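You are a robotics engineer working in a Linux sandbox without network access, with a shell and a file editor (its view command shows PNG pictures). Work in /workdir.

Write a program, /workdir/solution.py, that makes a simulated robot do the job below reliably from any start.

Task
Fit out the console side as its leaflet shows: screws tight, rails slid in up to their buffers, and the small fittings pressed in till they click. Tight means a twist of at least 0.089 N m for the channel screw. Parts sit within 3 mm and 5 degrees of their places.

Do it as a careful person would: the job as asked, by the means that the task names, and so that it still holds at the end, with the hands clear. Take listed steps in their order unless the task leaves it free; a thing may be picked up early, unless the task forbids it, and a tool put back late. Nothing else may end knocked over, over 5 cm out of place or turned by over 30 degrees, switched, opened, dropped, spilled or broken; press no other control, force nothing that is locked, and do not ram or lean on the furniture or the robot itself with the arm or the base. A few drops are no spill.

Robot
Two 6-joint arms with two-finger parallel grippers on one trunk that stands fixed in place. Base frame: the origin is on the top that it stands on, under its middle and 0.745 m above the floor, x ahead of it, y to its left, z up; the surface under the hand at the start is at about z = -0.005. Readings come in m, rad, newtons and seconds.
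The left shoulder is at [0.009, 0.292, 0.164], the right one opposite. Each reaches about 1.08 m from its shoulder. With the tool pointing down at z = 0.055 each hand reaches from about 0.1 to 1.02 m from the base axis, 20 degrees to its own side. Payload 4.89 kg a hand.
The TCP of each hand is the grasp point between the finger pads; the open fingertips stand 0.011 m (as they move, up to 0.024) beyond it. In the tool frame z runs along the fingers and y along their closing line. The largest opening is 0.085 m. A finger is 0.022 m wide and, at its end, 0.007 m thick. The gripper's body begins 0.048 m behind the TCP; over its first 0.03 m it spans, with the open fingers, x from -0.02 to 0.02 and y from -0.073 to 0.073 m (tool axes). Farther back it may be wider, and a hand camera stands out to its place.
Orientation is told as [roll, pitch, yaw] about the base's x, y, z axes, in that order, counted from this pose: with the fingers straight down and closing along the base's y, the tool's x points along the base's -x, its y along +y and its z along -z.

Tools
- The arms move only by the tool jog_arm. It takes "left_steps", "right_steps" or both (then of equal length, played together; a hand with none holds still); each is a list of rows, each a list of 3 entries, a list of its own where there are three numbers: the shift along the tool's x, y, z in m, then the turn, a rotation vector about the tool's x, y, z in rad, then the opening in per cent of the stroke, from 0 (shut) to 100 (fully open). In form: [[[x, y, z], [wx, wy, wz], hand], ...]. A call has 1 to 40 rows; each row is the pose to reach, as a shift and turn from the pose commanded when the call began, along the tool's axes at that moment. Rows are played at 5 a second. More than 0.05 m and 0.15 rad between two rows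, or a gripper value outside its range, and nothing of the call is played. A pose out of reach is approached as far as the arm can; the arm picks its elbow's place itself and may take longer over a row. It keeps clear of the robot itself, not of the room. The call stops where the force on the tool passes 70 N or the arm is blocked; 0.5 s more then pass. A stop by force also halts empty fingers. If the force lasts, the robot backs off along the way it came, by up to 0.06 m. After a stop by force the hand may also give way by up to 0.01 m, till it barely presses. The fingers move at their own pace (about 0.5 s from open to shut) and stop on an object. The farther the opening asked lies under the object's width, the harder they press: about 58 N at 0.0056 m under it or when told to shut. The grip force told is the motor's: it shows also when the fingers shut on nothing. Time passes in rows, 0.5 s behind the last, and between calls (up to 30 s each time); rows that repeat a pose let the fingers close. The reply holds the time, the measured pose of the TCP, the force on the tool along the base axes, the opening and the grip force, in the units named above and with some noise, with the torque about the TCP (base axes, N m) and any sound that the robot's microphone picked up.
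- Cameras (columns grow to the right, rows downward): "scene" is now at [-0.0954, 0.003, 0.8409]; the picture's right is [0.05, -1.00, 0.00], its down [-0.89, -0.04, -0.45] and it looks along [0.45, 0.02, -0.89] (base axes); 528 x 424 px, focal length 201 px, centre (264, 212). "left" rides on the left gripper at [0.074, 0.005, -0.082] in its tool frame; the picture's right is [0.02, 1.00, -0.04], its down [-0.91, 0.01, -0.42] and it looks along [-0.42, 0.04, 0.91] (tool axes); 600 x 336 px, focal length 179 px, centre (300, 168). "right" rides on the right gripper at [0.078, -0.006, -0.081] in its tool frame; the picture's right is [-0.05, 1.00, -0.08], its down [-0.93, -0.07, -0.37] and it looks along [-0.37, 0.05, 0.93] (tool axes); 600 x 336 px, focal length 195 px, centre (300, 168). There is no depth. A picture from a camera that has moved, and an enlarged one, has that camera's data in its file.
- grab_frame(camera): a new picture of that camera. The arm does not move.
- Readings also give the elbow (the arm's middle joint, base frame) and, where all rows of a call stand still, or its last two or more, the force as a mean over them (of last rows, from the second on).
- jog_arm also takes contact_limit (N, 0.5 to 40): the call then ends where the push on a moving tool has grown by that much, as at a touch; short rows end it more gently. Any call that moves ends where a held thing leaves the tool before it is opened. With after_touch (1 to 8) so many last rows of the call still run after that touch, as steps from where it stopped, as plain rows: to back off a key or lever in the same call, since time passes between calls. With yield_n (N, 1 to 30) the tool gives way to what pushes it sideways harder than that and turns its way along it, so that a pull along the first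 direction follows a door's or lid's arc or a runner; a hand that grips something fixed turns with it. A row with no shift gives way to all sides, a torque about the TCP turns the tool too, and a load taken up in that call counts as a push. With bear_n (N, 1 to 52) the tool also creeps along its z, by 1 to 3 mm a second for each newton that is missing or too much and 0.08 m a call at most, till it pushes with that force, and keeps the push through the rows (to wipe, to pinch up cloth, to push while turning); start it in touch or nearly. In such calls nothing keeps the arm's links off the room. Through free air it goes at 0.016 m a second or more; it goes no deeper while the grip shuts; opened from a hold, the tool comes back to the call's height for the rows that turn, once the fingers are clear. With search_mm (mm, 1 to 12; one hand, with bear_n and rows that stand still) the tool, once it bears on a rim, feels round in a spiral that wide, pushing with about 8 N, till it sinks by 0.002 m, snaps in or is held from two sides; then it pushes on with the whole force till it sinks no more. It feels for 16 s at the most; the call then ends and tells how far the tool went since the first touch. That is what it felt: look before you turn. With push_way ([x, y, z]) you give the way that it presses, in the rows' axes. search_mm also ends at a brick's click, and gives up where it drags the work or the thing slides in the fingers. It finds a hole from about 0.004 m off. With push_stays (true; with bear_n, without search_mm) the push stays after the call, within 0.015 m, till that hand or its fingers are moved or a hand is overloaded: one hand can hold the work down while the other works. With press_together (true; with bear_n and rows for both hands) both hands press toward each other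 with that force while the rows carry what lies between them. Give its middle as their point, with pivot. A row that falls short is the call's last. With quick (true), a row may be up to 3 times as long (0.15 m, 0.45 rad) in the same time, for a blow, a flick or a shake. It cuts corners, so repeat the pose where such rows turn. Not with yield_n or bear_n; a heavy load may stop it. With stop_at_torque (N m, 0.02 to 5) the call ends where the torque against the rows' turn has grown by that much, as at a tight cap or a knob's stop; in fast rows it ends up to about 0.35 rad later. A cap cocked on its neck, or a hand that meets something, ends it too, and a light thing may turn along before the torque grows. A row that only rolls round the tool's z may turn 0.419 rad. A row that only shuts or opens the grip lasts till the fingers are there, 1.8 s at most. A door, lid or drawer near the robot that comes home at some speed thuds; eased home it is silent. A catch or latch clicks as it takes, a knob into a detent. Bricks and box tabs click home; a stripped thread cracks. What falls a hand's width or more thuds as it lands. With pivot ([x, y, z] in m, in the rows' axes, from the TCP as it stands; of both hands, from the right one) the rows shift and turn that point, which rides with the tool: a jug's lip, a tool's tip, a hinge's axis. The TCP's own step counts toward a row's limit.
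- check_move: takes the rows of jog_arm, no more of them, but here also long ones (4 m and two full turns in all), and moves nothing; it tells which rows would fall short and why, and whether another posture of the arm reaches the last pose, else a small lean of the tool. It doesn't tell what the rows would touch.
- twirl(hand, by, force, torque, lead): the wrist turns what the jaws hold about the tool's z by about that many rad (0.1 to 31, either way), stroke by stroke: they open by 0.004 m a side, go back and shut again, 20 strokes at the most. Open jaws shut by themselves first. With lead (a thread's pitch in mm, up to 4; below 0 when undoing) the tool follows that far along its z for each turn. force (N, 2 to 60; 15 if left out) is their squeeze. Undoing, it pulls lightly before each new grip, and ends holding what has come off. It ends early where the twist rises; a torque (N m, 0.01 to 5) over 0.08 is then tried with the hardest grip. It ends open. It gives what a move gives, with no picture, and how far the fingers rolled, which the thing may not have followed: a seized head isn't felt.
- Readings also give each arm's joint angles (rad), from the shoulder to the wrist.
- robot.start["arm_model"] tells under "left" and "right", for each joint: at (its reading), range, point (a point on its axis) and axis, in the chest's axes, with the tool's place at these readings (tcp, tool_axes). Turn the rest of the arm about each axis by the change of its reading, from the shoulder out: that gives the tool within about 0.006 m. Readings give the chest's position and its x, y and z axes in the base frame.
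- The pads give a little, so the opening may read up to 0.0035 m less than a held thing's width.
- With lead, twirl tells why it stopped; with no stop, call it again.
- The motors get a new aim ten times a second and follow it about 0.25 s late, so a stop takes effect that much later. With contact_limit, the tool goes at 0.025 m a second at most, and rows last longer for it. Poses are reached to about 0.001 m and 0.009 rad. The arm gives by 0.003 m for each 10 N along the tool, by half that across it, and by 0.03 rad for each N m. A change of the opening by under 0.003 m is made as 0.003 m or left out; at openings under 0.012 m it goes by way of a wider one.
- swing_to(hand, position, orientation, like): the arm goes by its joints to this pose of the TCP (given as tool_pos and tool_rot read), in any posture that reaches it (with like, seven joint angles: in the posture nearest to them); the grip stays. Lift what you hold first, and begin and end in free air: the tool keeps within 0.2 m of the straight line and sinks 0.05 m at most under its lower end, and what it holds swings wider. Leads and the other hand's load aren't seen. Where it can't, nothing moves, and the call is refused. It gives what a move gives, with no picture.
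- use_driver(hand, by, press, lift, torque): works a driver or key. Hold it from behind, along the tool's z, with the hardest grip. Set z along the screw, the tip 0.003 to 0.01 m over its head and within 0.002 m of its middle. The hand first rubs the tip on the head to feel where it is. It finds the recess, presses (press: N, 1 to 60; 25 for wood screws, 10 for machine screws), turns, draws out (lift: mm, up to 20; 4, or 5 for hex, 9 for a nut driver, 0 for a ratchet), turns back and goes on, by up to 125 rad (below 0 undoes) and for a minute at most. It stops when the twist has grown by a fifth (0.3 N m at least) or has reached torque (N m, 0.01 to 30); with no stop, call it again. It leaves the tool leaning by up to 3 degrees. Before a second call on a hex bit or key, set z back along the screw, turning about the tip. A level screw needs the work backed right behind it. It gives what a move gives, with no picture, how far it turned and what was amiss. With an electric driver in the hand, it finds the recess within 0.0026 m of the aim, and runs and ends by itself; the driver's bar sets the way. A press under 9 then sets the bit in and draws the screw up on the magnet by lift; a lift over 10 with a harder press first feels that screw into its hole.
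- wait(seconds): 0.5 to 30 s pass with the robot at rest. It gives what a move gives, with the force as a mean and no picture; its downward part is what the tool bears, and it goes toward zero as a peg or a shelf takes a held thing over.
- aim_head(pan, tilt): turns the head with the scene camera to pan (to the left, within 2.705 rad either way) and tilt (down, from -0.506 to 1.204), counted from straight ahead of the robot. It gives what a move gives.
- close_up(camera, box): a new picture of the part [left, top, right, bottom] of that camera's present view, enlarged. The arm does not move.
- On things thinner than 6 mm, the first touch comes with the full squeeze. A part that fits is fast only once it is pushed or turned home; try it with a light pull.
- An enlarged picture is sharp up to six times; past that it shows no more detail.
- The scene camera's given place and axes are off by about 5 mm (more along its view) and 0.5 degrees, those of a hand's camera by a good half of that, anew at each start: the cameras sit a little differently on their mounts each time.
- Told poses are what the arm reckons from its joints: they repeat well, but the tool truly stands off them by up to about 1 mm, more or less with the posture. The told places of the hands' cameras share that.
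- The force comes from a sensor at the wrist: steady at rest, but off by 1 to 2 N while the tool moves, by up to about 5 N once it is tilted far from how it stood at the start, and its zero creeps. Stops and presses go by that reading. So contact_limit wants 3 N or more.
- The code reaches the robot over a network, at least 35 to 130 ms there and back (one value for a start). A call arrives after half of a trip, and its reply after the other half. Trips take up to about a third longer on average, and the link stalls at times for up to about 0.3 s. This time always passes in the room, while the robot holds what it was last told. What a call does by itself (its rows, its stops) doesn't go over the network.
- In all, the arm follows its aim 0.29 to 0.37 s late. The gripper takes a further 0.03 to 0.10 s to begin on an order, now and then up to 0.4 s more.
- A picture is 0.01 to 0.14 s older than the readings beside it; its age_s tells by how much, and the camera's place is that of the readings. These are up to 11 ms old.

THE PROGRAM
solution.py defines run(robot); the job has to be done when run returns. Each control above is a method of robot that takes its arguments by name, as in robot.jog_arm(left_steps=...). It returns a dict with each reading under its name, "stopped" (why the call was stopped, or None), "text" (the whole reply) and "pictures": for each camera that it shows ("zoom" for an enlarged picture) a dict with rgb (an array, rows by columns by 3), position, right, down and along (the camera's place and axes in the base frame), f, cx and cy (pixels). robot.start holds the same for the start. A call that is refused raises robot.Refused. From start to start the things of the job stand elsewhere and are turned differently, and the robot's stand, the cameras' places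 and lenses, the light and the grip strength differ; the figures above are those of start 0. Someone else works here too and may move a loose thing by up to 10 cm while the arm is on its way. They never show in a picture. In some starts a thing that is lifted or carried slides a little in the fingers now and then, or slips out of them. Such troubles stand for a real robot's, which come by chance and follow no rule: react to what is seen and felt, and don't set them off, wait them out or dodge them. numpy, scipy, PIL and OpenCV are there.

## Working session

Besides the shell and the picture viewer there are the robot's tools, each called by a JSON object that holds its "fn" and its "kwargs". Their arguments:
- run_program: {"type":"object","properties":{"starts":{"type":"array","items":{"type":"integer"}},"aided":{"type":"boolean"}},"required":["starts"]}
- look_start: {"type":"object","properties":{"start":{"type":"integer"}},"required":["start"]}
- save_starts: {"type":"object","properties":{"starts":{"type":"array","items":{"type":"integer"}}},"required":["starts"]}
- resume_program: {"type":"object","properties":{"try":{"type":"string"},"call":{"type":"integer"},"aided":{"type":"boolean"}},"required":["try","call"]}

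Start 0 reads:
time: 0.0
left_tool_pos: [0.5554, 0.0796, 0.2583]
left_tool_rot: [0.0, 0.0, 0.0]
left_contact_force: [0.0, 0.0, 0.0]
left_ft_torque: [0.0, 0.0, 0.0]
left_gripper_width: 0.0853
left_finger_force: 0.0
left_joint angles: [0.377, 0.241, 0.0, 1.525, 1.766, 1.571, 0.377]
left_elbow: [0.1521, 0.3762, 0.5769]
right_tool_pos: [0.3874, -0.4055, 0.2791]
right_tool_rot: [0.0, 0.0, 0.0]
right_contact_force: [0.0, 0.0, 0.0]
right_ft_torque: [0.0, 0.0, 0.0]
right_gripper_width: 0.0853
right_finger_force: 0.1
right_joint angles: [-0.377, -0.469, 0.0, 2.096, 1.627, 1.571, -0.377]
right_elbow: [-0.1159, -0.3429, 0.543]
chest position: [0.0001, -0.0, 0.1641]
chest axes: [[1.0, -0.0002, 0.0], [0.0002, 1.0, 0.0], [0.0, 0.0, 1.0]]
head pan, tilt: [0.047, 1.101]
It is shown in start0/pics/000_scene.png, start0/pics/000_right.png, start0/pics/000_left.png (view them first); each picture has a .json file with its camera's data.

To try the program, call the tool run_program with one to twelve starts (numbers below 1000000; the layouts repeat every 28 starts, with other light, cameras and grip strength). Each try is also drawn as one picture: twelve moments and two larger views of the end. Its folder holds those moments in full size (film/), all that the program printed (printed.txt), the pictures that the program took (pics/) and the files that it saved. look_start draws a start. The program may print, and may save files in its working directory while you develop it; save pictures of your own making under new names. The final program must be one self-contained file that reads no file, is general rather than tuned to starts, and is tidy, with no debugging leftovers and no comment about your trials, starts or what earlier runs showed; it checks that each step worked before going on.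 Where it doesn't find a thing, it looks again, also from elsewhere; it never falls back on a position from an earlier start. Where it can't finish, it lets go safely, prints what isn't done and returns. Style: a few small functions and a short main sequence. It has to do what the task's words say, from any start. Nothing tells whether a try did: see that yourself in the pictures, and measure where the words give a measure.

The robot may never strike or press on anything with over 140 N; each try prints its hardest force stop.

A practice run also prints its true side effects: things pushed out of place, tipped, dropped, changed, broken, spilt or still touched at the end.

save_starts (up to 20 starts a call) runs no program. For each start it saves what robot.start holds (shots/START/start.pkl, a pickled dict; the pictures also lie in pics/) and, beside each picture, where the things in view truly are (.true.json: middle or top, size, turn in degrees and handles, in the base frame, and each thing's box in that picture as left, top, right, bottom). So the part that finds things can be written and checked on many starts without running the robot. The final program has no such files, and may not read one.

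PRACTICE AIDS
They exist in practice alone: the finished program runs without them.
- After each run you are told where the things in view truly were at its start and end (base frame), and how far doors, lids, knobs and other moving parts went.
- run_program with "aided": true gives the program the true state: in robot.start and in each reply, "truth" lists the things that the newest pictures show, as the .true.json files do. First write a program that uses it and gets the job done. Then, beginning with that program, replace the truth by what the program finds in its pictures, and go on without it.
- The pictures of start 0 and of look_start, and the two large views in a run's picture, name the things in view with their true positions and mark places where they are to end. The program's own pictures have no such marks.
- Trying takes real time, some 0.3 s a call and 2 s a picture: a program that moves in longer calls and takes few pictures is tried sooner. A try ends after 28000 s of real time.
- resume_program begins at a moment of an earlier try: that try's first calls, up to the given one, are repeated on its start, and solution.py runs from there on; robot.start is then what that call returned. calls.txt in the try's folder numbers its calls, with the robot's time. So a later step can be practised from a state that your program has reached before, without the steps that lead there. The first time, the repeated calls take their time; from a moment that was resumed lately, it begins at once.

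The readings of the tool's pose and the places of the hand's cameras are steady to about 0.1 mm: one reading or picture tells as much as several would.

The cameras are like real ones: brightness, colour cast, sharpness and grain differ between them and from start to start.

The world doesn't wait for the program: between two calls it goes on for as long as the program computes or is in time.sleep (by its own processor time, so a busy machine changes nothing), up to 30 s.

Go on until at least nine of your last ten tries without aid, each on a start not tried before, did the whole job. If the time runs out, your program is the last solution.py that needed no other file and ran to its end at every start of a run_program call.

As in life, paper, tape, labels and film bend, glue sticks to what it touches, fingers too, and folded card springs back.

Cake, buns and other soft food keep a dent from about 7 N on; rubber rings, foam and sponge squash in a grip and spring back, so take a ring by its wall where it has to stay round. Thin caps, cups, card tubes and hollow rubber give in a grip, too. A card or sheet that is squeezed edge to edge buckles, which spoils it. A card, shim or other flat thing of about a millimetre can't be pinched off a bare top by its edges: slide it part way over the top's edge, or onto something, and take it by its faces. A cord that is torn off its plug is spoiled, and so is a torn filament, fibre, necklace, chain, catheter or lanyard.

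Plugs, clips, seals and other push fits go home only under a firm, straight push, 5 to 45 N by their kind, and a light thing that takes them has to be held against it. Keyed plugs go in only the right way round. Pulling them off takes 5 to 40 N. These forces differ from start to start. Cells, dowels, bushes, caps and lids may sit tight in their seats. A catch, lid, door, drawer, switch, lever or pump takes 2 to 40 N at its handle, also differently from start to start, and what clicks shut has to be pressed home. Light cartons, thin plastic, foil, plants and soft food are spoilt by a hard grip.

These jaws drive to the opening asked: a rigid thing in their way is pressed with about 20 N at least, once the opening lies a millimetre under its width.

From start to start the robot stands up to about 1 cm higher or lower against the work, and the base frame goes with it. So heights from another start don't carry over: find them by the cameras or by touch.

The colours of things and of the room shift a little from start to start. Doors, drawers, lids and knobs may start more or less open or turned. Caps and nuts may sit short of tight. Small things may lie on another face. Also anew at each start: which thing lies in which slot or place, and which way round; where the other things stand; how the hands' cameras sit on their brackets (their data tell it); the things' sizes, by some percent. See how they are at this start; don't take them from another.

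```bash
cd /workdir; ls -laR . | head -50; cat start0/pics/*.json; nproc; python3 -V
```

```text
.:
total 16
drwxr-xr-x  4 agent agent 4096 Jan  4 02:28 .
drwxr-xr-x 22 root  root  4096 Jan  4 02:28 ..
drwxr-xr-x  2 agent agent 4096 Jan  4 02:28 pics
drwxr-xr-x  3 agent agent 4096 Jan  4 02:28 start0

./pics:
total 8
drwxr-xr-x 2 agent agent 4096 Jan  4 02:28 .
drwxr-xr-x 4 agent agent 4096 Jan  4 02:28 ..

./start0:
total 12
drwxr-xr-x 3 agent agent 4096 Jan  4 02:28 .
drwxr-xr-x 4 agent agent 4096 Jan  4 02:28 ..
drwxr-xr-x 2 agent agent 4096 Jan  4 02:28 pics

./start0/pics:
total 856
drwxr-xr-x 2 agent agent   4096 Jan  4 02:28 .
drwxr-xr-x 3 agent agent   4096 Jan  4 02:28 ..
-rw-r--r-- 1 agent agent    198 Jan  1  1970 000_left.json
-rw-r--r-- 1 agent agent 271858 Jan  1  1970 000_left.png
-rw-r--r-- 1 agent agent    196 Jan  1  1970 000_right.json
-rw-r--r-- 1 agent agent 284883 Jan  1  1970 000_right.png
-rw-r--r-- 1 agent agent    198 Jan  1  1970 000_scene.json
-rw-r--r-- 1 agent agent 294235 Jan  1  1970 000_scene.png
{"position": [0.4818, 0.0845, 0.3399], "right": [-0.0216, 0.9991, 0.0366], "down": [0.9099, 0.0045, 0.4149], "along": [0.4143, 0.0423, -0.9091], "f": 178.9, "cx": 300.0, "cy": 168.0, "age_s": 0.023}{"position": [0.3095, -0.4117, 0.36], "right": [0.0471, 0.9959, 0.0769], "down": [0.9278, -0.0722, 0.366], "along": [0.3701, 0.0541, -0.9274], "f": 194.9, "cx": 300.0, "cy": 168.0, "age_s": 0.025}{"position": [-0.0954, 0.003, 0.8409], "right": [0.0466, -0.9989, 0.0], "down": [-0.8904, -0.0415, -0.4532], "along": [0.4527, 0.0211, -0.8914], "f": 200.8, "cx": 264.0, "cy": 212.0, "age_s": 0.043}2
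Python 3.13.15
```

View /workdir/start0/pics/000_scene.png

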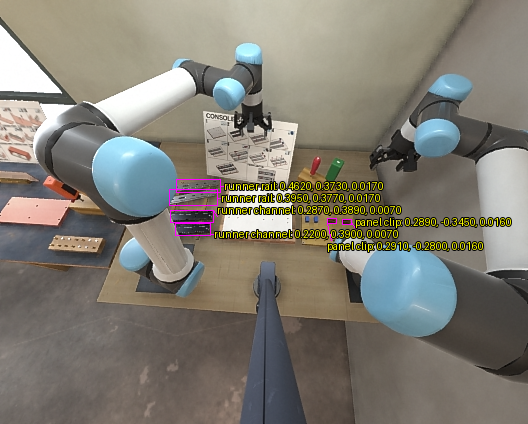

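View /workdir/start0/pics/000_right.png

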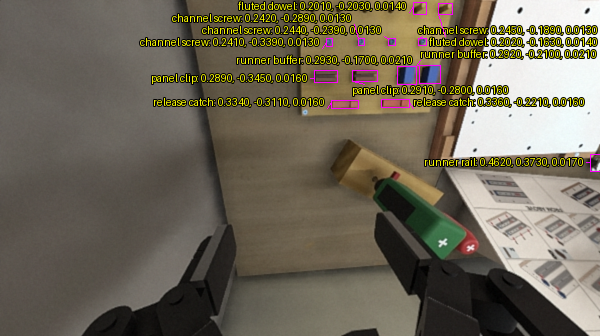

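View /workdir/start0/pics/000_left.png

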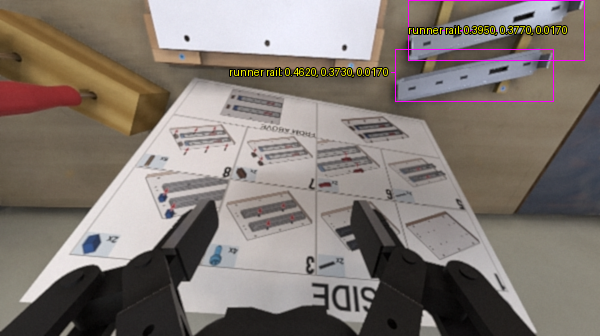

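{"fn": "save_starts", "kwargs": {"starts": [0,1,2,3,4,5,6,7,8,9,10,11,12,13,14,15,16,17,18,19]}}

```text
shots/0: start.pkl, pics/000_scene.true.json, pics/000_right.true.json, pics/000_left.true.json
shots/1: start.pkl, pics/000_scene.true.json, pics/000_right.true.json, pics/000_left.true.json
shots/2: start.pkl, pics/000_scene.true.json, pics/000_right.true.json, pics/000_left.true.json
shots/3: start.pkl, pics/000_scene.true.json, pics/000_right.true.json, pics/000_left.true.json
shots/4: start.pkl, pics/000_scene.true.json, pics/000_right.true.json, pics/000_left.true.json
shots/5: start.pkl, pics/000_scene.true.json, pics/000_right.true.json, pics/000_left.true.json
shots/6: start.pkl, pics/000_scene.true.json, pics/000_right.true.json, pics/000_left.true.json
shots/7: start.pkl, pics/000_scene.true.json, pics/000_right.true.json, pics/000_left.true.json
shots/8: start.pkl, pics/000_scene.true.json, pics/000_right.true.json, pics/000_left.true.json
shots/9: start.pkl, pics/000_scene.true.json, pics/000_right.true.json, pics/000_left.true.json
shots/10: start.pkl, pics/000_scene.true.json, pics/000_right.true.json, pics/000_left.true.json
shots/11: start.pkl, pics/000_scene.true.json, pics/000_right.true.json, pics/000_left.true.json
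shots/12: start.pkl, pics/000_scene.true.json, pics/000_right.true.json, pics/000_left.true.json
shots/13: start.pkl, pics/000_scene.true.json, pics/000_right.true.json, pics/000_left.true.json
shots/14: start.pkl, pics/000_scene.true.json, pics/000_right.true.json, pics/000_left.true.json
shots/15: start.pkl, pics/000_scene.true.json, pics/000_right.true.json, pics/000_left.true.json
shots/16: start.pkl, pics/000_scene.true.json, pics/000_right.true.json, pics/000_left.true.json
shots/17: start.pkl, pics/000_scene.true.json, pics/000_right.true.json, pics/000_left.true.json
shots/18: start.pkl, pics/000_scene.true.json, pics/000_right.true.json, pics/000_left.true.json
shots/19: start.pkl, pics/000_scene.true.json, pics/000_right.true.json, pics/000_left.true.json
```

```bash
cd /workdir; cat > solution.py <<'EOF'
import pickle, numpy as np
from PIL import Image
def run(robot):
    s = robot.start
    for k,v in s.items():
        if k!='pictures': print(k, ':', v)
    print(dir(robot))
    def z(name, cam, box):
        r = robot.close_up(camera=cam, box=box)
        p = r['pictures']['zoom']
        Image.fromarray(p['rgb']).save(name+'.png')
        print(name, p['rgb'].shape, {k:v for k,v in p.items() if k!='rgb'})
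        return r
    r=z('leaf','scene',[195,105,305,190])
    print(r['text'])
    z('panel','scene',[210,170,310,250])
    z('tray','scene',[285,145,385,255])
    z('rails','scene',[150,165,240,245])
    z('l1','left',[130,70,320,180])
    z('l2','left',[300,80,490,190])
    z('r1','right',[290,0,470,120])
EOF
```

```text
(no output)
```

{"fn": "run_program", "kwargs": {"starts": [0], "aided": true}}

```text
start 0: the program ran to its end; ended at 1 s after 7 calls; force stops 0; side effects: none; picture: runs/002_start0/film.png
truly, at the start (base frame, m): runner channel middle [0.22, 0.39, 0.007], turned -83.0 degrees; runner rail middle [0.395, 0.377, 0.017], turned -75.0 degrees; runner channel middle [0.287, 0.389, 0.007], turned -85.0 degrees; runner rail middle [0.462, 0.373, 0.017], turned -77.0 degrees; runner buffer middle [0.293, -0.17, 0.021], turned -91.0 degrees; release catch middle [0.336, -0.221, 0.016], turned -91.0 degrees; panel clip middle [0.291, -0.28, 0.016], turned -1.0 degrees; runner buffer middle [0.292, -0.21, 0.021], turned -90.0 degrees; release catch middle [0.334, -0.311, 0.016], turned -91.0 degrees; panel clip middle [0.289, -0.345, 0.016], turned -1.0 degrees; channel screw middle [0.245, -0.189, 0.013], turned -91.0 degrees; channel screw middle [0.244, -0.239, 0.013], turned -91.0 degrees; channel screw middle [0.242, -0.289, 0.013], turned -91.0 degrees; channel screw middle [0.241, -0.339, 0.013], turned -91.0 degrees; fluted dowel middle [0.202, -0.163, 0.014], turned -91.0 degrees; fluted dowel middle [0.201, -0.203, 0.014], turned -91.0 degrees
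truly, at the end (base frame, m): runner channel middle [0.22, 0.39, 0.007], turned -83.0 degrees; runner rail middle [0.395, 0.377, 0.017], turned -75.0 degrees; runner channel middle [0.287, 0.389, 0.007], turned -85.0 degrees; runner rail middle [0.462, 0.373, 0.017], turned -77.0 degrees; runner buffer middle [0.293, -0.17, 0.021], turned -91.0 degrees; release catch middle [0.336, -0.221, 0.016], turned -91.0 degrees; panel clip middle [0.291, -0.28, 0.016], turned -1.0 degrees; runner buffer middle [0.292, -0.21, 0.021], turned -90.0 degrees; release catch middle [0.334, -0.311, 0.016], turned -91.0 degrees; panel clip middle [0.289, -0.345, 0.016], turned -1.0 degrees; channel screw middle [0.245, -0.189, 0.013], turned -91.0 degrees; channel screw middle [0.244, -0.239, 0.013], turned -91.0 degrees; channel screw middle [0.242, -0.289, 0.013], turned -91.0 degrees; channel screw middle [0.241, -0.339, 0.013], turned -91.0 degrees; fluted dowel middle [0.202, -0.163, 0.014], turned -91.0 degrees; fluted dowel middle [0.201, -0.203, 0.014], turned -91.0 degrees
0.0005, -1.0]], 'slides': [False, False, False, False, False, False, False], 'tcp': [0.3875, -0.4056, 0.1152], 'tool_axes': [[-1.0, 0.0002, -0.0007], [0.0002, 1.0, 0.0005], [0.0007, 0.0005, -1.0]]}}
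['Refused', '__class__', '__copy__', '__deepcopy__', '__delattr__', '__dict__', '__dir__', '__doc__', '__eq__', '__firstlineno__', '__format__', '__ge__', '__getattr__', '__getattribute__', '__getstate__', '__gt__', '__hash__', '__init__', '__init_subclass__', '__le__', '__lt__', '__module__', '__ne__', '__new__', '__reduce__', '__reduce_ex__', '__repr__', '__setattr__', '__sizeof__', '__static_attributes__', '__str__', '__subclasshook__', '__weakref__', '_answer', '_n', 'start']
leaf (424, 528, 3) {'position': array([-0.0954,  0.003 ,  0.8409]), 'right': array([ 0.0467, -0.9989,  0.    ]), 'down': array([-0.8904, -0.0417, -0.4532]), 'along': array([ 0.4527,  0.0212, -0.8914]), 'f': 963.8, 'cx': 331.2, 'cy': 521.6, 'age_s': 0.026}
4.80 times; it has an f, cx and cy of its own
panel (424, 528, 3) {'position': array([-0.0954,  0.003 ,  0.8409]), 'right': array([ 0.0468, -0.9989,  0.    ]), 'down': array([-0.8904, -0.0417, -0.4532]), 'along': array([ 0.4527,  0.0212, -0.8914]), 'f': 1060.2, 'cx': 285.1, 'cy': 222.6, 'age_s': 0.04}
tray (424, 528, 3) {'position': array([-0.0954,  0.003 ,  0.8409]), 'right': array([ 0.0468, -0.9989,  0.    ]), 'down': array([-0.8904, -0.0417, -0.4532]), 'along': array([ 0.4527,  0.0212, -0.8914]), 'f': 774.0, 'cx': -9.7, 'cy': 258.3, 'age_s': 0.043}
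rails (424, 528, 3) {'position': array([-0.0954,  0.003 ,  0.8409]), 'right': array([ 0.0468, -0.9989,  0.    ]), 'down': array([-0.8904, -0.0417, -0.4532]), 'along': array([ 0.4527,  0.0212, -0.8914]), 'f': 1064.2, 'cx': 629.7, 'cy': 249.1, 'age_s': 0.033}
l1 (336, 600, 3) {'position': array([0.4818, 0.0846, 0.3399]), 'right': array([-0.0218,  0.9991,  0.0366]), 'down': array([0.9099, 0.0047, 0.4149]), 'along': array([ 0.4143,  0.0423, -0.9091]), 'f': 546.6, 'cx': 529.1, 'cy': 299.3, 'age_s': 0.027}
l2 (336, 600, 3) {'position': array([0.4818, 0.0846, 0.3399]), 'right': array([-0.0218,  0.9991,  0.0366]), 'down': array([0.9099, 0.0046, 0.4149]), 'along': array([ 0.4143,  0.0423, -0.9091]), 'f': 546.6, 'cx': 9.8, 'cy': 268.8, 'age_s': 0.041}
r1 (336, 600, 3) {'position': array([ 0.3096, -0.4117,  0.36  ]), 'right': array([0.047 , 0.9959, 0.0769]), 'down': array([ 0.9278, -0.0721,  0.366 ]), 'along': array([ 0.3701,  0.0542, -0.9274]), 'f': 545.7, 'cx': 76.0, 'cy': 470.4, 'age_s': 0.022}
```

```bash
cd /workdir; ls -R runs | head -60; cat runs/002_start0/printed.txt | cut -c1-3000 | head -40; cat shots/0/pics/000_right.true.json; cat runs/002_start0/calls.txt
```

```text
runs:
002_start0

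runs/002_start0:
calls.txt
film
film.png
l1.png
l2.png
leaf.png
panel.png
pics
printed.txt
r1.png
rails.png
solution.py
tray.png

runs/002_start0/film:
00_0s.png
01_0s.png
02_0s.png
03_0s.png
04_0s.png
05_0s.png
06_1s.png
07_1s.png
08_1s.png
09_1s.png
10_1s.png
11_1s.png

runs/002_start0/pics:
000_left.json
000_left.png
000_right.json
000_right.png
000_scene.json
000_scene.png
001_zoom.json
001_zoom.png
002_zoom.json
002_zoom.png
003_zoom.json
003_zoom.png
004_zoom.json
004_zoom.png
005_zoom.json
005_zoom.png
006_zoom.json
006_zoom.png
007_zoom.json
007_zoom.png
stopped : None
text : time: 0.0
left_tool_pos: [0.5554, 0.0796, 0.2583]
left_tool_rot: [0.0, 0.0, 0.0]
left_contact_force: [0.0, 0.0, 0.0]
left_ft_torque: [0.0, 0.0, 0.0]
left_gripper_width: 0.0853
left_finger_force: 0.0
left_joint angles: [0.377, 0.241, 0.0, 1.525, 1.766, 1.571, 0.377]
left_elbow: [0.1521, 0.3762, 0.5769]
right_tool_pos: [0.3874, -0.4055, 0.2791]
right_tool_rot: [0.0, 0.0, 0.0]
right_contact_force: [0.0, 0.0, 0.0]
right_ft_torque: [0.0, 0.0, 0.0]
right_gripper_width: 0.0853
right_finger_force: 0.1
right_joint angles: [-0.377, -0.469, 0.0, 2.096, 1.627, 1.571, -0.377]
right_elbow: [-0.1159, -0.3429, 0.543]
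chest position: [0.0001, -0.0, 0.1641]
chest axes: [[1.0, -0.0002, 0.0], [0.0002, 1.0, 0.0], [0.0, 0.0, 1.0]]
head pan, tilt: [0.047, 1.101]
time : 0.0
left_tool_pos : [0.5554, 0.0796, 0.2583]
left_tool_rot : [0.0, 0.0, 0.0]
left_contact_force : [0.0, 0.0, 0.0]
left_ft_torque : [0.0, 0.0, 0.0]
left_gripper_width : 0.0853
left_finger_force : 0.0
left_joint angles : [0.377, 0.241, 0.0, 1.525, 1.766, 1.571, 0.377]
left_elbow : [0.1521, 0.3762, 0.5769]
right_tool_pos : [0.3874, -0.4055, 0.2791]
right_tool_rot : [0.0, 0.0, 0.0]
right_contact_force : [0.0, 0.0, 0.0]
right_ft_torque : [0.0, 0.0, 0.0]
right_gripper_width : 0.0853
right_finger_force : 0.1
right_joint angles : [-0.377, -0.469, 0.0, 2.096, 1.627, 1.571, -0.377]
right_elbow : [-0.1159, -0.3429, 0.543]
chest position : [0.0001, -0.0, 0.1641]
chest axes : [[1.0, -0.0002, 0.0], [0.0002, 1.0, 0.0], [0.0, 0.0, 1.0]]
{"time_s": 0.0, "things": [{"name": "runner channel", "centre": [0.22, 0.39, 0.007], "size": [0.25, 0.045, 0.02], "yaw": -83.0, "tilt": 0, "foot_top_z": [-0.002, 0.017]}, {"name": "runner rail", "centre": [0.395, 0.377, 0.017], "size": [0.228, 0.038, 0.026], "yaw": -75.0, "tilt": 0, "foot_top_z": [0.004, 0.03]}, {"name": "runner channel", "centre": [0.287, 0.389, 0.007], "size": [0.25, 0.045, 0.02], "yaw": -85.0, "tilt": 0, "foot_top_z": [-0.002, 0.017]}, {"name": "runner rail", "centre": [0.462, 0.373, 0.017], "size": [0.228, 0.038, 0.026], "yaw": -77.0, "tilt": 0, "foot_top_z": [0.004, 0.03], "box": [590, 154, 600, 171]}, {"name": "runner buffer", "centre": [0.293, -0.17, 0.021], "size": [0.016, 0.026, 0.021], "yaw": -91.0, "tilt": 0, "foot_top_z": [0.011, 0.032], "box": [419, 65, 440, 83]}, {"name": "release catch", "centre": [0.336, -0.221, 0.016], "size": [0.044, 0.012, 0.018], "yaw": -91.0, "tilt": 0, "foot_top_z":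 [0.007, 0.025], "box": [381, 99, 409, 107]}, {"name": "panel clip", "centre": [0.291, -0.28, 0.016], "size": [0.016, 0.034, 0.026], "yaw": -1.0, "tilt": 0, "foot_top_z": [0.003, 0.029], "box": [352, 70, 377, 81]}, {"name": "runner buffer", "centre": [0.292, -0.21, 0.021], "size": [0.016, 0.026, 0.021], "yaw": -90.0, "tilt": 0, "foot_top_z": [0.011, 0.032], "box": [397, 66, 416, 84]}, {"name": "release catch", "centre": [0.334, -0.311, 0.016], "size": [0.044, 0.012, 0.018], "yaw": -91.0, "tilt": 0, "foot_top_z": [0.007, 0.025], "box": [331, 100, 358, 108]}, {"name": "panel clip", "centre": [0.289, -0.345, 0.016], "size": [0.016, 0.034, 0.026], "yaw": -1.0, "tilt": 0, "foot_top_z": [0.003, 0.029], "box": [314, 70, 337, 82]}, {"name": "channel screw", "centre": [0.245, -0.189, 0.013], "size": [0.009, 0.009, 0.016], "yaw": -91.0, "tilt": 0, "foot_top_z": [0.005, 0.021], "box": [418, 38, 426, 45]}, {"name": "channel screw", "centre": [0.244, -0.239, 0.013], "size": [0.009, 0.009, 0.016], "yaw": -91.0, "tilt": 0, "foot_top_z": [0.005, 0.021], "box": [388, 38, 395, 45]}, {"name": "channel screw", "centre": [0.242, -0.289, 0.013], "size": [0.009, 0.009, 0.016], "yaw": -91.0, "tilt": 0, "foot_top_z": [0.005, 0.021], "box": [358, 38, 364, 45]}, {"name": "channel screw", "centre": [0.241, -0.339, 0.013], "size": [0.009, 0.009, 0.016], "yaw": -91.0, "tilt": 0, "foot_top_z": [0.005, 0.021], "box": [326, 38, 332, 46]}, {"name": "fluted dowel", "centre": [0.202, -0.163, 0.014], "size": [0.008, 0.008, 0.03], "yaw": -91.0, "tilt": 0, "foot_top_z": [-0.001, 0.029], "box": [438, 3, 452, 14]}, {"name": "fluted dowel", "centre": [0.201, -0.203, 0.014], "size": [0.008, 0.008, 0.03], "yaw": -91.0, "tilt": 0, "foot_top_z": [-0.001, 0.029], "box": [413, 2, 426, 14]}]}1 0.1 s close_up
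2 0.4 s close_up
3 0.6 s close_up
4 0.8 s close_up
5 1.0 s close_up
6 1.1 s close_up
7 1.3 s close_up
```

View /workdir/runs/002_start0/film.png

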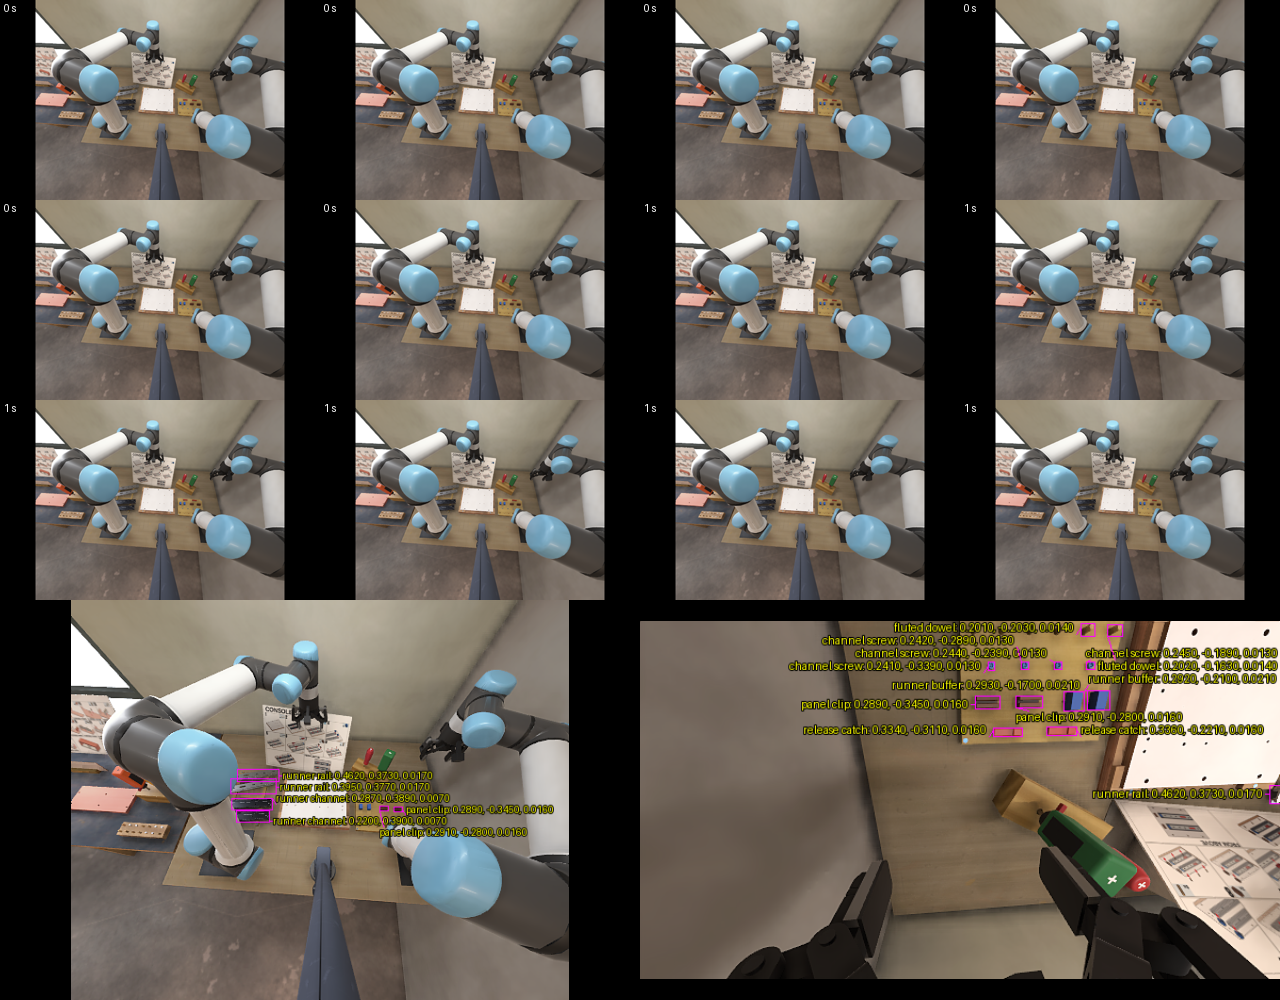

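```bash
cd /workdir; cat > mont.py <<'EOF'
import sys
from PIL import Image
out=sys.argv[1]; cols=int(sys.argv[2]); sc=float(sys.argv[3]); fs=sys.argv[4:]
ims=[Image.open(f).convert('RGB') for f in fs]
ims=[i.resize((int(i.width*sc),int(i.height*sc)),Image.LANCZOS) for i in ims]
w=max(i.width for i in ims);h=max(i.height for i in ims)
rows=(len(ims)+cols-1)//cols
M=Image.new('RGB',(w*cols,h*rows))
for k,i in enumerate(ims): M.paste(i,((k%cols)*w,(k//cols)*h))
M.save(out)
EOF
cd runs/002_start0; python3 ../../mont.py /tmp/m.png 2 1.5 leaf.png panel.png tray.png rails.png; tail -n +41 printed.txt | head -12 | cut -c1-2500 | grep -v '^truth'
```

```text
head pan, tilt : [0.047, 1.101]
arm_model : {'left': {'at': [0.37717, 0.24103, 0.0, 1.52577, 1.76662, 1.5708, 0.37699], 'range': [[-2.96706, 2.96706], [-1.65806, 1.95477], [0.0, 0.0], [0.03491, 2.86234], [-1.15192, 4.76475], [-2.96706, 2.96706], [-3.05433, 3.05433]], 'point': [[0.06, 0.42, 0.0], [0.0092, 0.2917, 0.0], [0.0092, 0.2917, 0.0], [0.1518, 0.3761, 0.4127], [0.5092, 0.2345, 0.3364], [0.4624, 0.1164, 0.3364], [0.5554, 0.0796, 0.2364]], 'axis': [[0.0, 0.0, -1.0], [0.3683, 0.9297, 0.0], [0.0, 0.0, 0.0], [0.3683, 0.9297, 0.0], [-0.3683, -0.9297, 0.0], [0.9297, -0.3683, -0.0002], [0.0002, 0.0, 1.0]], 'slides': [False, False, False, False, False, False, False], 'tcp': [0.5554, 0.0796, 0.0943], 'tool_axes': [[-1.0, 0.0001, 0.0002], [0.0001, 1.0, 0.0], [-0.0002, 0.0, -1.0]]}, 'right': {'at': [-0.37769, -0.46984, 0.0, 2.09631, 1.62682, 1.5701, -0.37751], 'range': [[-2.96706, 2.96706], [-1.65806, 1.95477], [0.0, 0.0], [0.03491, 2.86234], [-1.15192, 4.76475], [-2.96706, 2.96706], [-3.05433, 3.05433]], 'point': [[0.06, -0.42, 0.0], [0.1109, -0.2917, 0.0], [0.1109, -0.2917, 0.0], [-0.1163, -0.3425, 0.379], [0.2475, -0.4869, 0.3572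], [0.2943, -0.3688, 0.3572], [0.3874, -0.4056, 0.2572]], 'axis': [[0.0, 0.0, 1.0], [0.3688, 0.9295, 0.0], [0.0, 0.0, 0.0], [0.3688, 0.9295, 0.0], [-0.3688, -0.9295, 0.0], [-0.9295, 0.3688, -0.0005], [0.0007, 0.0005, -1.0]], 'slides': [False, False, False, False, False, False, False], 'tcp': [0.3875, -0.4056, 0.1152], 'tool_axes': [[-1.0, 0.0002, -0.0007], [0.0002, 1.0, 0.0005], [0.0007, 0.0005, -1.0]]}}
['Refused', '__class__', '__copy__', '__deepcopy__', '__delattr__', '__dict__', '__dir__', '__doc__', '__eq__', '__firstlineno__', '__format__', '__ge__', '__getattr__', '__getattribute__', '__getstate__', '__gt__', '__hash__', '__init__', '__init_subclass__', '__le__', '__lt__', '__module__', '__ne__', '__new__', '__reduce__', '__reduce_ex__', '__repr__', '__setattr__', '__sizeof__', '__static_attributes__', '__str__', '__subclasshook__', '__weakref__', '_answer', '_n', 'start']
leaf (424, 528, 3) {'position': array([-0.0954,  0.003 ,  0.8409]), 'right': array([ 0.0467, -0.9989,  0.    ]), 'down': array([-0.8904, -0.0417, -0.4532]), 'along': array([ 0.4527,  0.0212, -0.8914]), 'f': 963.8, 'cx': 331.2, 'cy': 521.6, 'age_s': 0.026}
4.80 times; it has an f, cx and cy of its own
panel (424, 528, 3) {'position': array([-0.0954,  0.003 ,  0.8409]), 'right': array([ 0.0468, -0.9989,  0.    ]), 'down': array([-0.8904, -0.0417, -0.4532]), 'along': array([ 0.4527,  0.0212, -0.8914]), 'f': 1060.2, 'cx': 285.1, 'cy': 222.6, 'age_s': 0.04}
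tray (424, 528, 3) {'position': array([-0.0954,  0.003 ,  0.8409]), 'right': array([ 0.0468, -0.9989,  0.    ]), 'down': array([-0.8904, -0.0417, -0.4532]), 'along': array([ 0.4527,  0.0212, -0.8914]), 'f': 774.0, 'cx': -9.7, 'cy': 258.3, 'age_s': 0.043}
rails (424, 528, 3) {'position': array([-0.0954,  0.003 ,  0.8409]), 'right': array([ 0.0468, -0.9989,  0.    ]), 'down': array([-0.8904, -0.0417, -0.4532]), 'along': array([ 0.4527,  0.0212, -0.8914]), 'f': 1064.2, 'cx': 629.7, 'cy': 249.1, 'age_s': 0.033}
l1 (336, 600, 3) {'position': array([0.4818, 0.0846, 0.3399]), 'right': array([-0.0218,  0.9991,  0.0366]), 'down': array([0.9099, 0.0047, 0.4149]), 'along': array([ 0.4143,  0.0423, -0.9091]), 'f': 546.6, 'cx': 529.1, 'cy': 299.3, 'age_s': 0.027}
l2 (336, 600, 3) {'position': array([0.4818, 0.0846, 0.3399]), 'right': array([-0.0218,  0.9991,  0.0366]), 'down': array([0.9099, 0.0046, 0.4149]), 'along': array([ 0.4143,  0.0423, -0.9091]), 'f': 546.6, 'cx': 9.8, 'cy': 268.8, 'age_s': 0.041}
r1 (336, 600, 3) {'position': array([ 0.3096, -0.4117,  0.36  ]), 'right': array([0.047 , 0.9959, 0.0769]), 'down': array([ 0.9278, -0.0721,  0.366 ]), 'along': array([ 0.3701,  0.0542, -0.9274]), 'f': 545.7, 'cx': 76.0, 'cy': 470.4, 'age_s': 0.022}
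```

View /tmp/m.png

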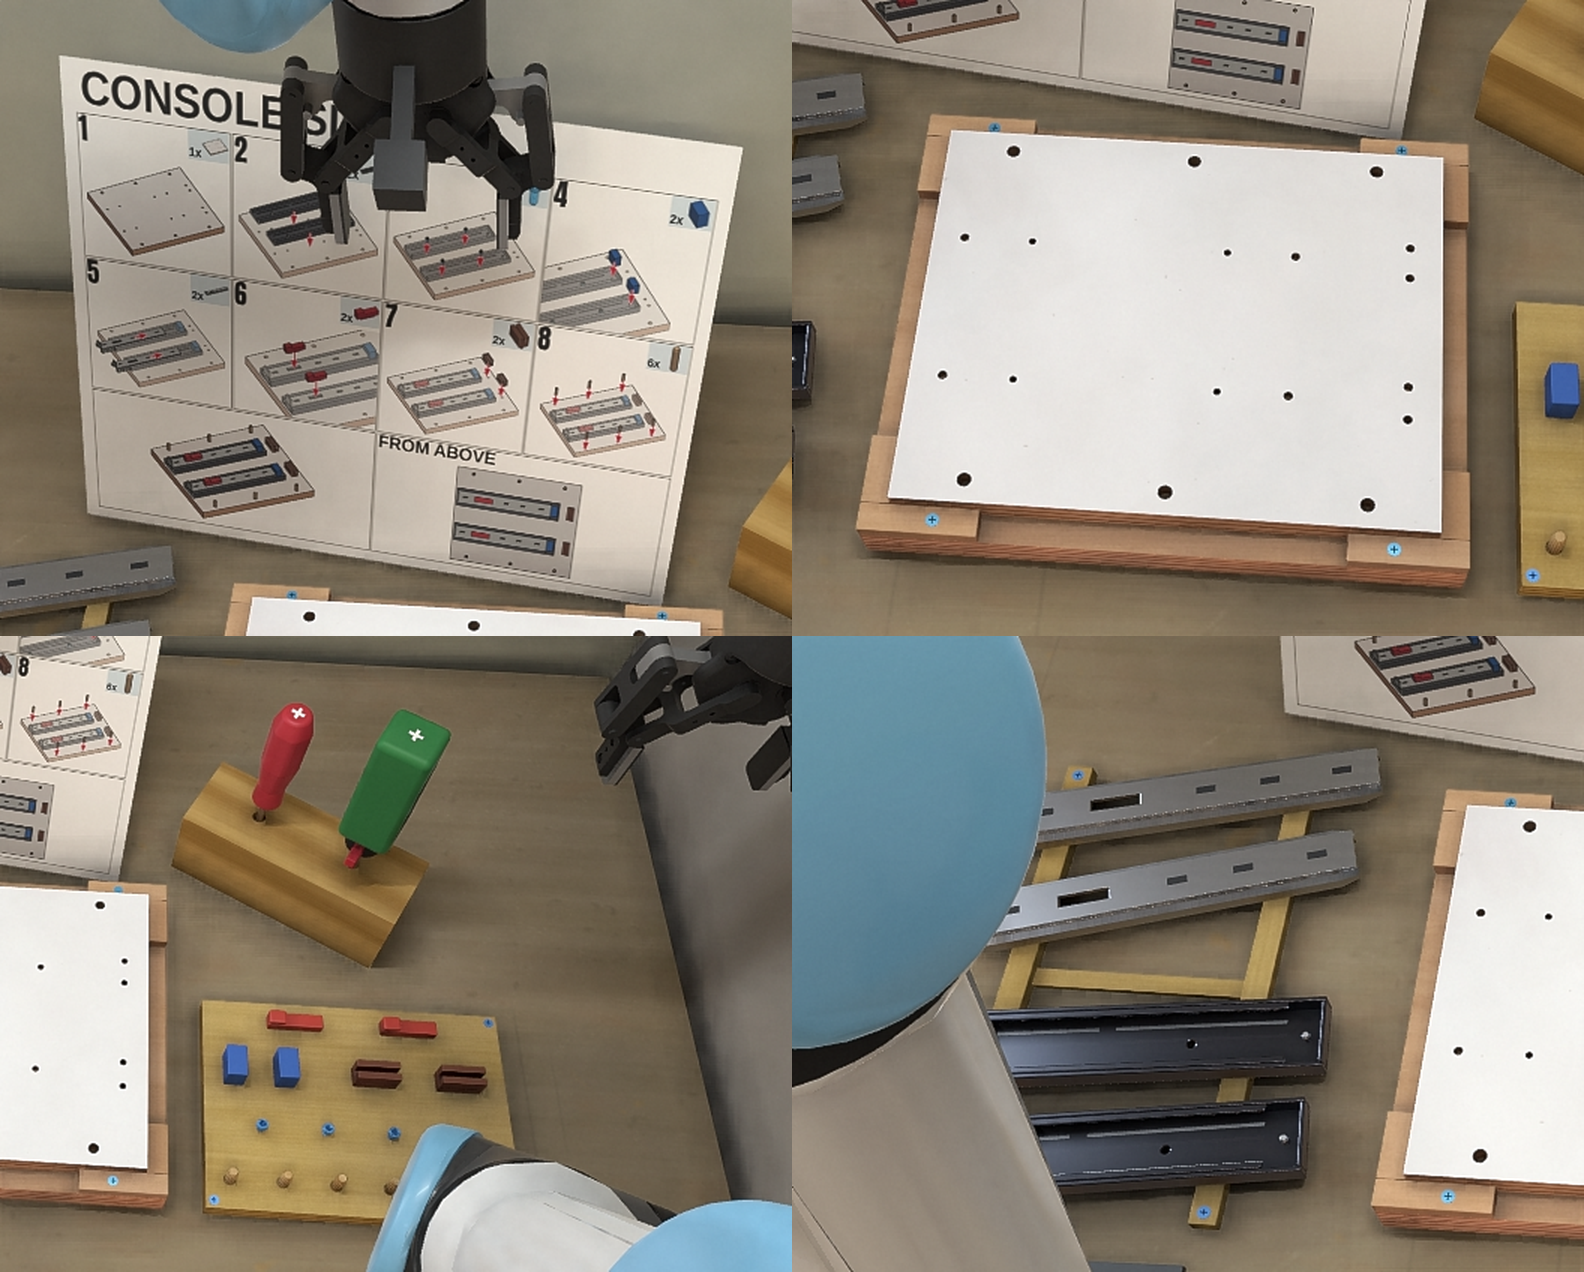

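```bash
cd /workdir; python3 - <<'EOF'
from PIL import Image
M=Image.new('RGB',(4*480,5*300))
for i in range(20):
    im=Image.open(f'shots/{i}/pics/000_scene.png').convert('RGB').crop((130,100,400,270)).resize((480,300),Image.LANCZOS)
    M.paste(im,((i%4)*480,(i//4)*300))
M.save('/tmp/m.png')
import pickle,json
for i in range(20):
    s=pickle.load(open(f'shots/{i}/start.pkl','rb'))
    print(i,s['left_tool_pos'],s['left_tool_rot'],s['right_tool_pos'],s['right_tool_rot'],s['head pan, tilt'],s['chest position'],s['pictures']['scene']['position'],[ (k,v['f'],v['rgb'].shape) for k,v in s['pictures'].items()])
    t=json.load(open(f'shots/{i}/pics/000_scene.true.json'))['things']
    seen=set()
    for x in t:
        if x['name'] not in seen or x['name'] in('runner channel','runner rail'):
            print('    ',x['name'],x['centre'],x['size'],x['yaw'],x['tilt'],x['foot_top_z'])
        seen.add(x['name'])
EOF
```

```text
0 [0.5554, 0.0796, 0.2583] [0.0, 0.0, 0.0] [0.3874, -0.4055, 0.2791] [0.0, 0.0, 0.0] [0.047, 1.101] [0.0001, -0.0, 0.1641] [-0.0954  0.003   0.8409] [('scene', 200.8, (424, 528, 3)), ('right', 194.9, (336, 600, 3)), ('left', 178.9, (336, 600, 3))]
     runner channel [0.22, 0.39, 0.007] [0.25, 0.045, 0.02] -83.0 0 [-0.002, 0.017]
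     runner rail [0.395, 0.377, 0.017] [0.228, 0.038, 0.026] -75.0 0 [0.004, 0.03]
     runner channel [0.287, 0.389, 0.007] [0.25, 0.045, 0.02] -85.0 0 [-0.002, 0.017]
     runner rail [0.462, 0.373, 0.017] [0.228, 0.038, 0.026] -77.0 0 [0.004, 0.03]
     runner buffer [0.293, -0.17, 0.021] [0.016, 0.026, 0.021] -91.0 0 [0.011, 0.032]
     release catch [0.336, -0.221, 0.016] [0.044, 0.012, 0.018] -91.0 0 [0.007, 0.025]
     panel clip [0.291, -0.28, 0.016] [0.016, 0.034, 0.026] -1.0 0 [0.003, 0.029]
     channel screw [0.245, -0.189, 0.013] [0.009, 0.009, 0.016] -91.0 0 [0.005, 0.021]
     fluted dowel [0.202, -0.163, 0.014] [0.008, 0.008, 0.03] -91.0 0 [-0.001, 0.029]
1 [0.4747, -0.002, 0.2625] [-0.002, 0.0, 0.0] [0.4366, -0.3523, 0.2792] [0.0, 0.0, 0.0] [0.176, 1.122] [0.0001, -0.0001, 0.164] [-0.0979  0.0111  0.8395] [('scene', 274.4, (424, 528, 3)), ('right', 165.4, (336, 600, 3)), ('left', 179.6, (336, 600, 3))]
     runner channel [0.182, 0.4, 0.003] [0.25, 0.045, 0.02] -87.0 0 [-0.007, 0.013]
     runner rail [0.348, 0.404, 0.012] [0.228, 0.038, 0.026] -99.0 0 [-0.001, 0.025]
     runner channel [0.274, 0.405, 0.003] [0.25, 0.045, 0.02] -94.0 0 [-0.007, 0.013]
     runner rail [0.426, 0.404, 0.012] [0.228, 0.038, 0.026] -85.0 0 [-0.001, 0.025]
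     runner buffer [0.281, -0.175, 0.017] [0.016, 0.026, 0.021] -84.0 0 [0.006, 0.027]
     release catch [0.321, -0.199, 0.011] [0.044, 0.012, 0.018] -91.0 0 [0.002, 0.02]
     panel clip [0.276, -0.258, 0.011] [0.016, 0.034, 0.026] -1.0 0 [-0.002, 0.024]
     electric cross screwdriver [0.509, -0.27, 0.149] [0.042, 0.042, 0.134] -129.0 0 [0.082, 0.217]Traceback (most recent call last):
  File "<stdin>", line 15, in <module>
KeyError: 'size'
```

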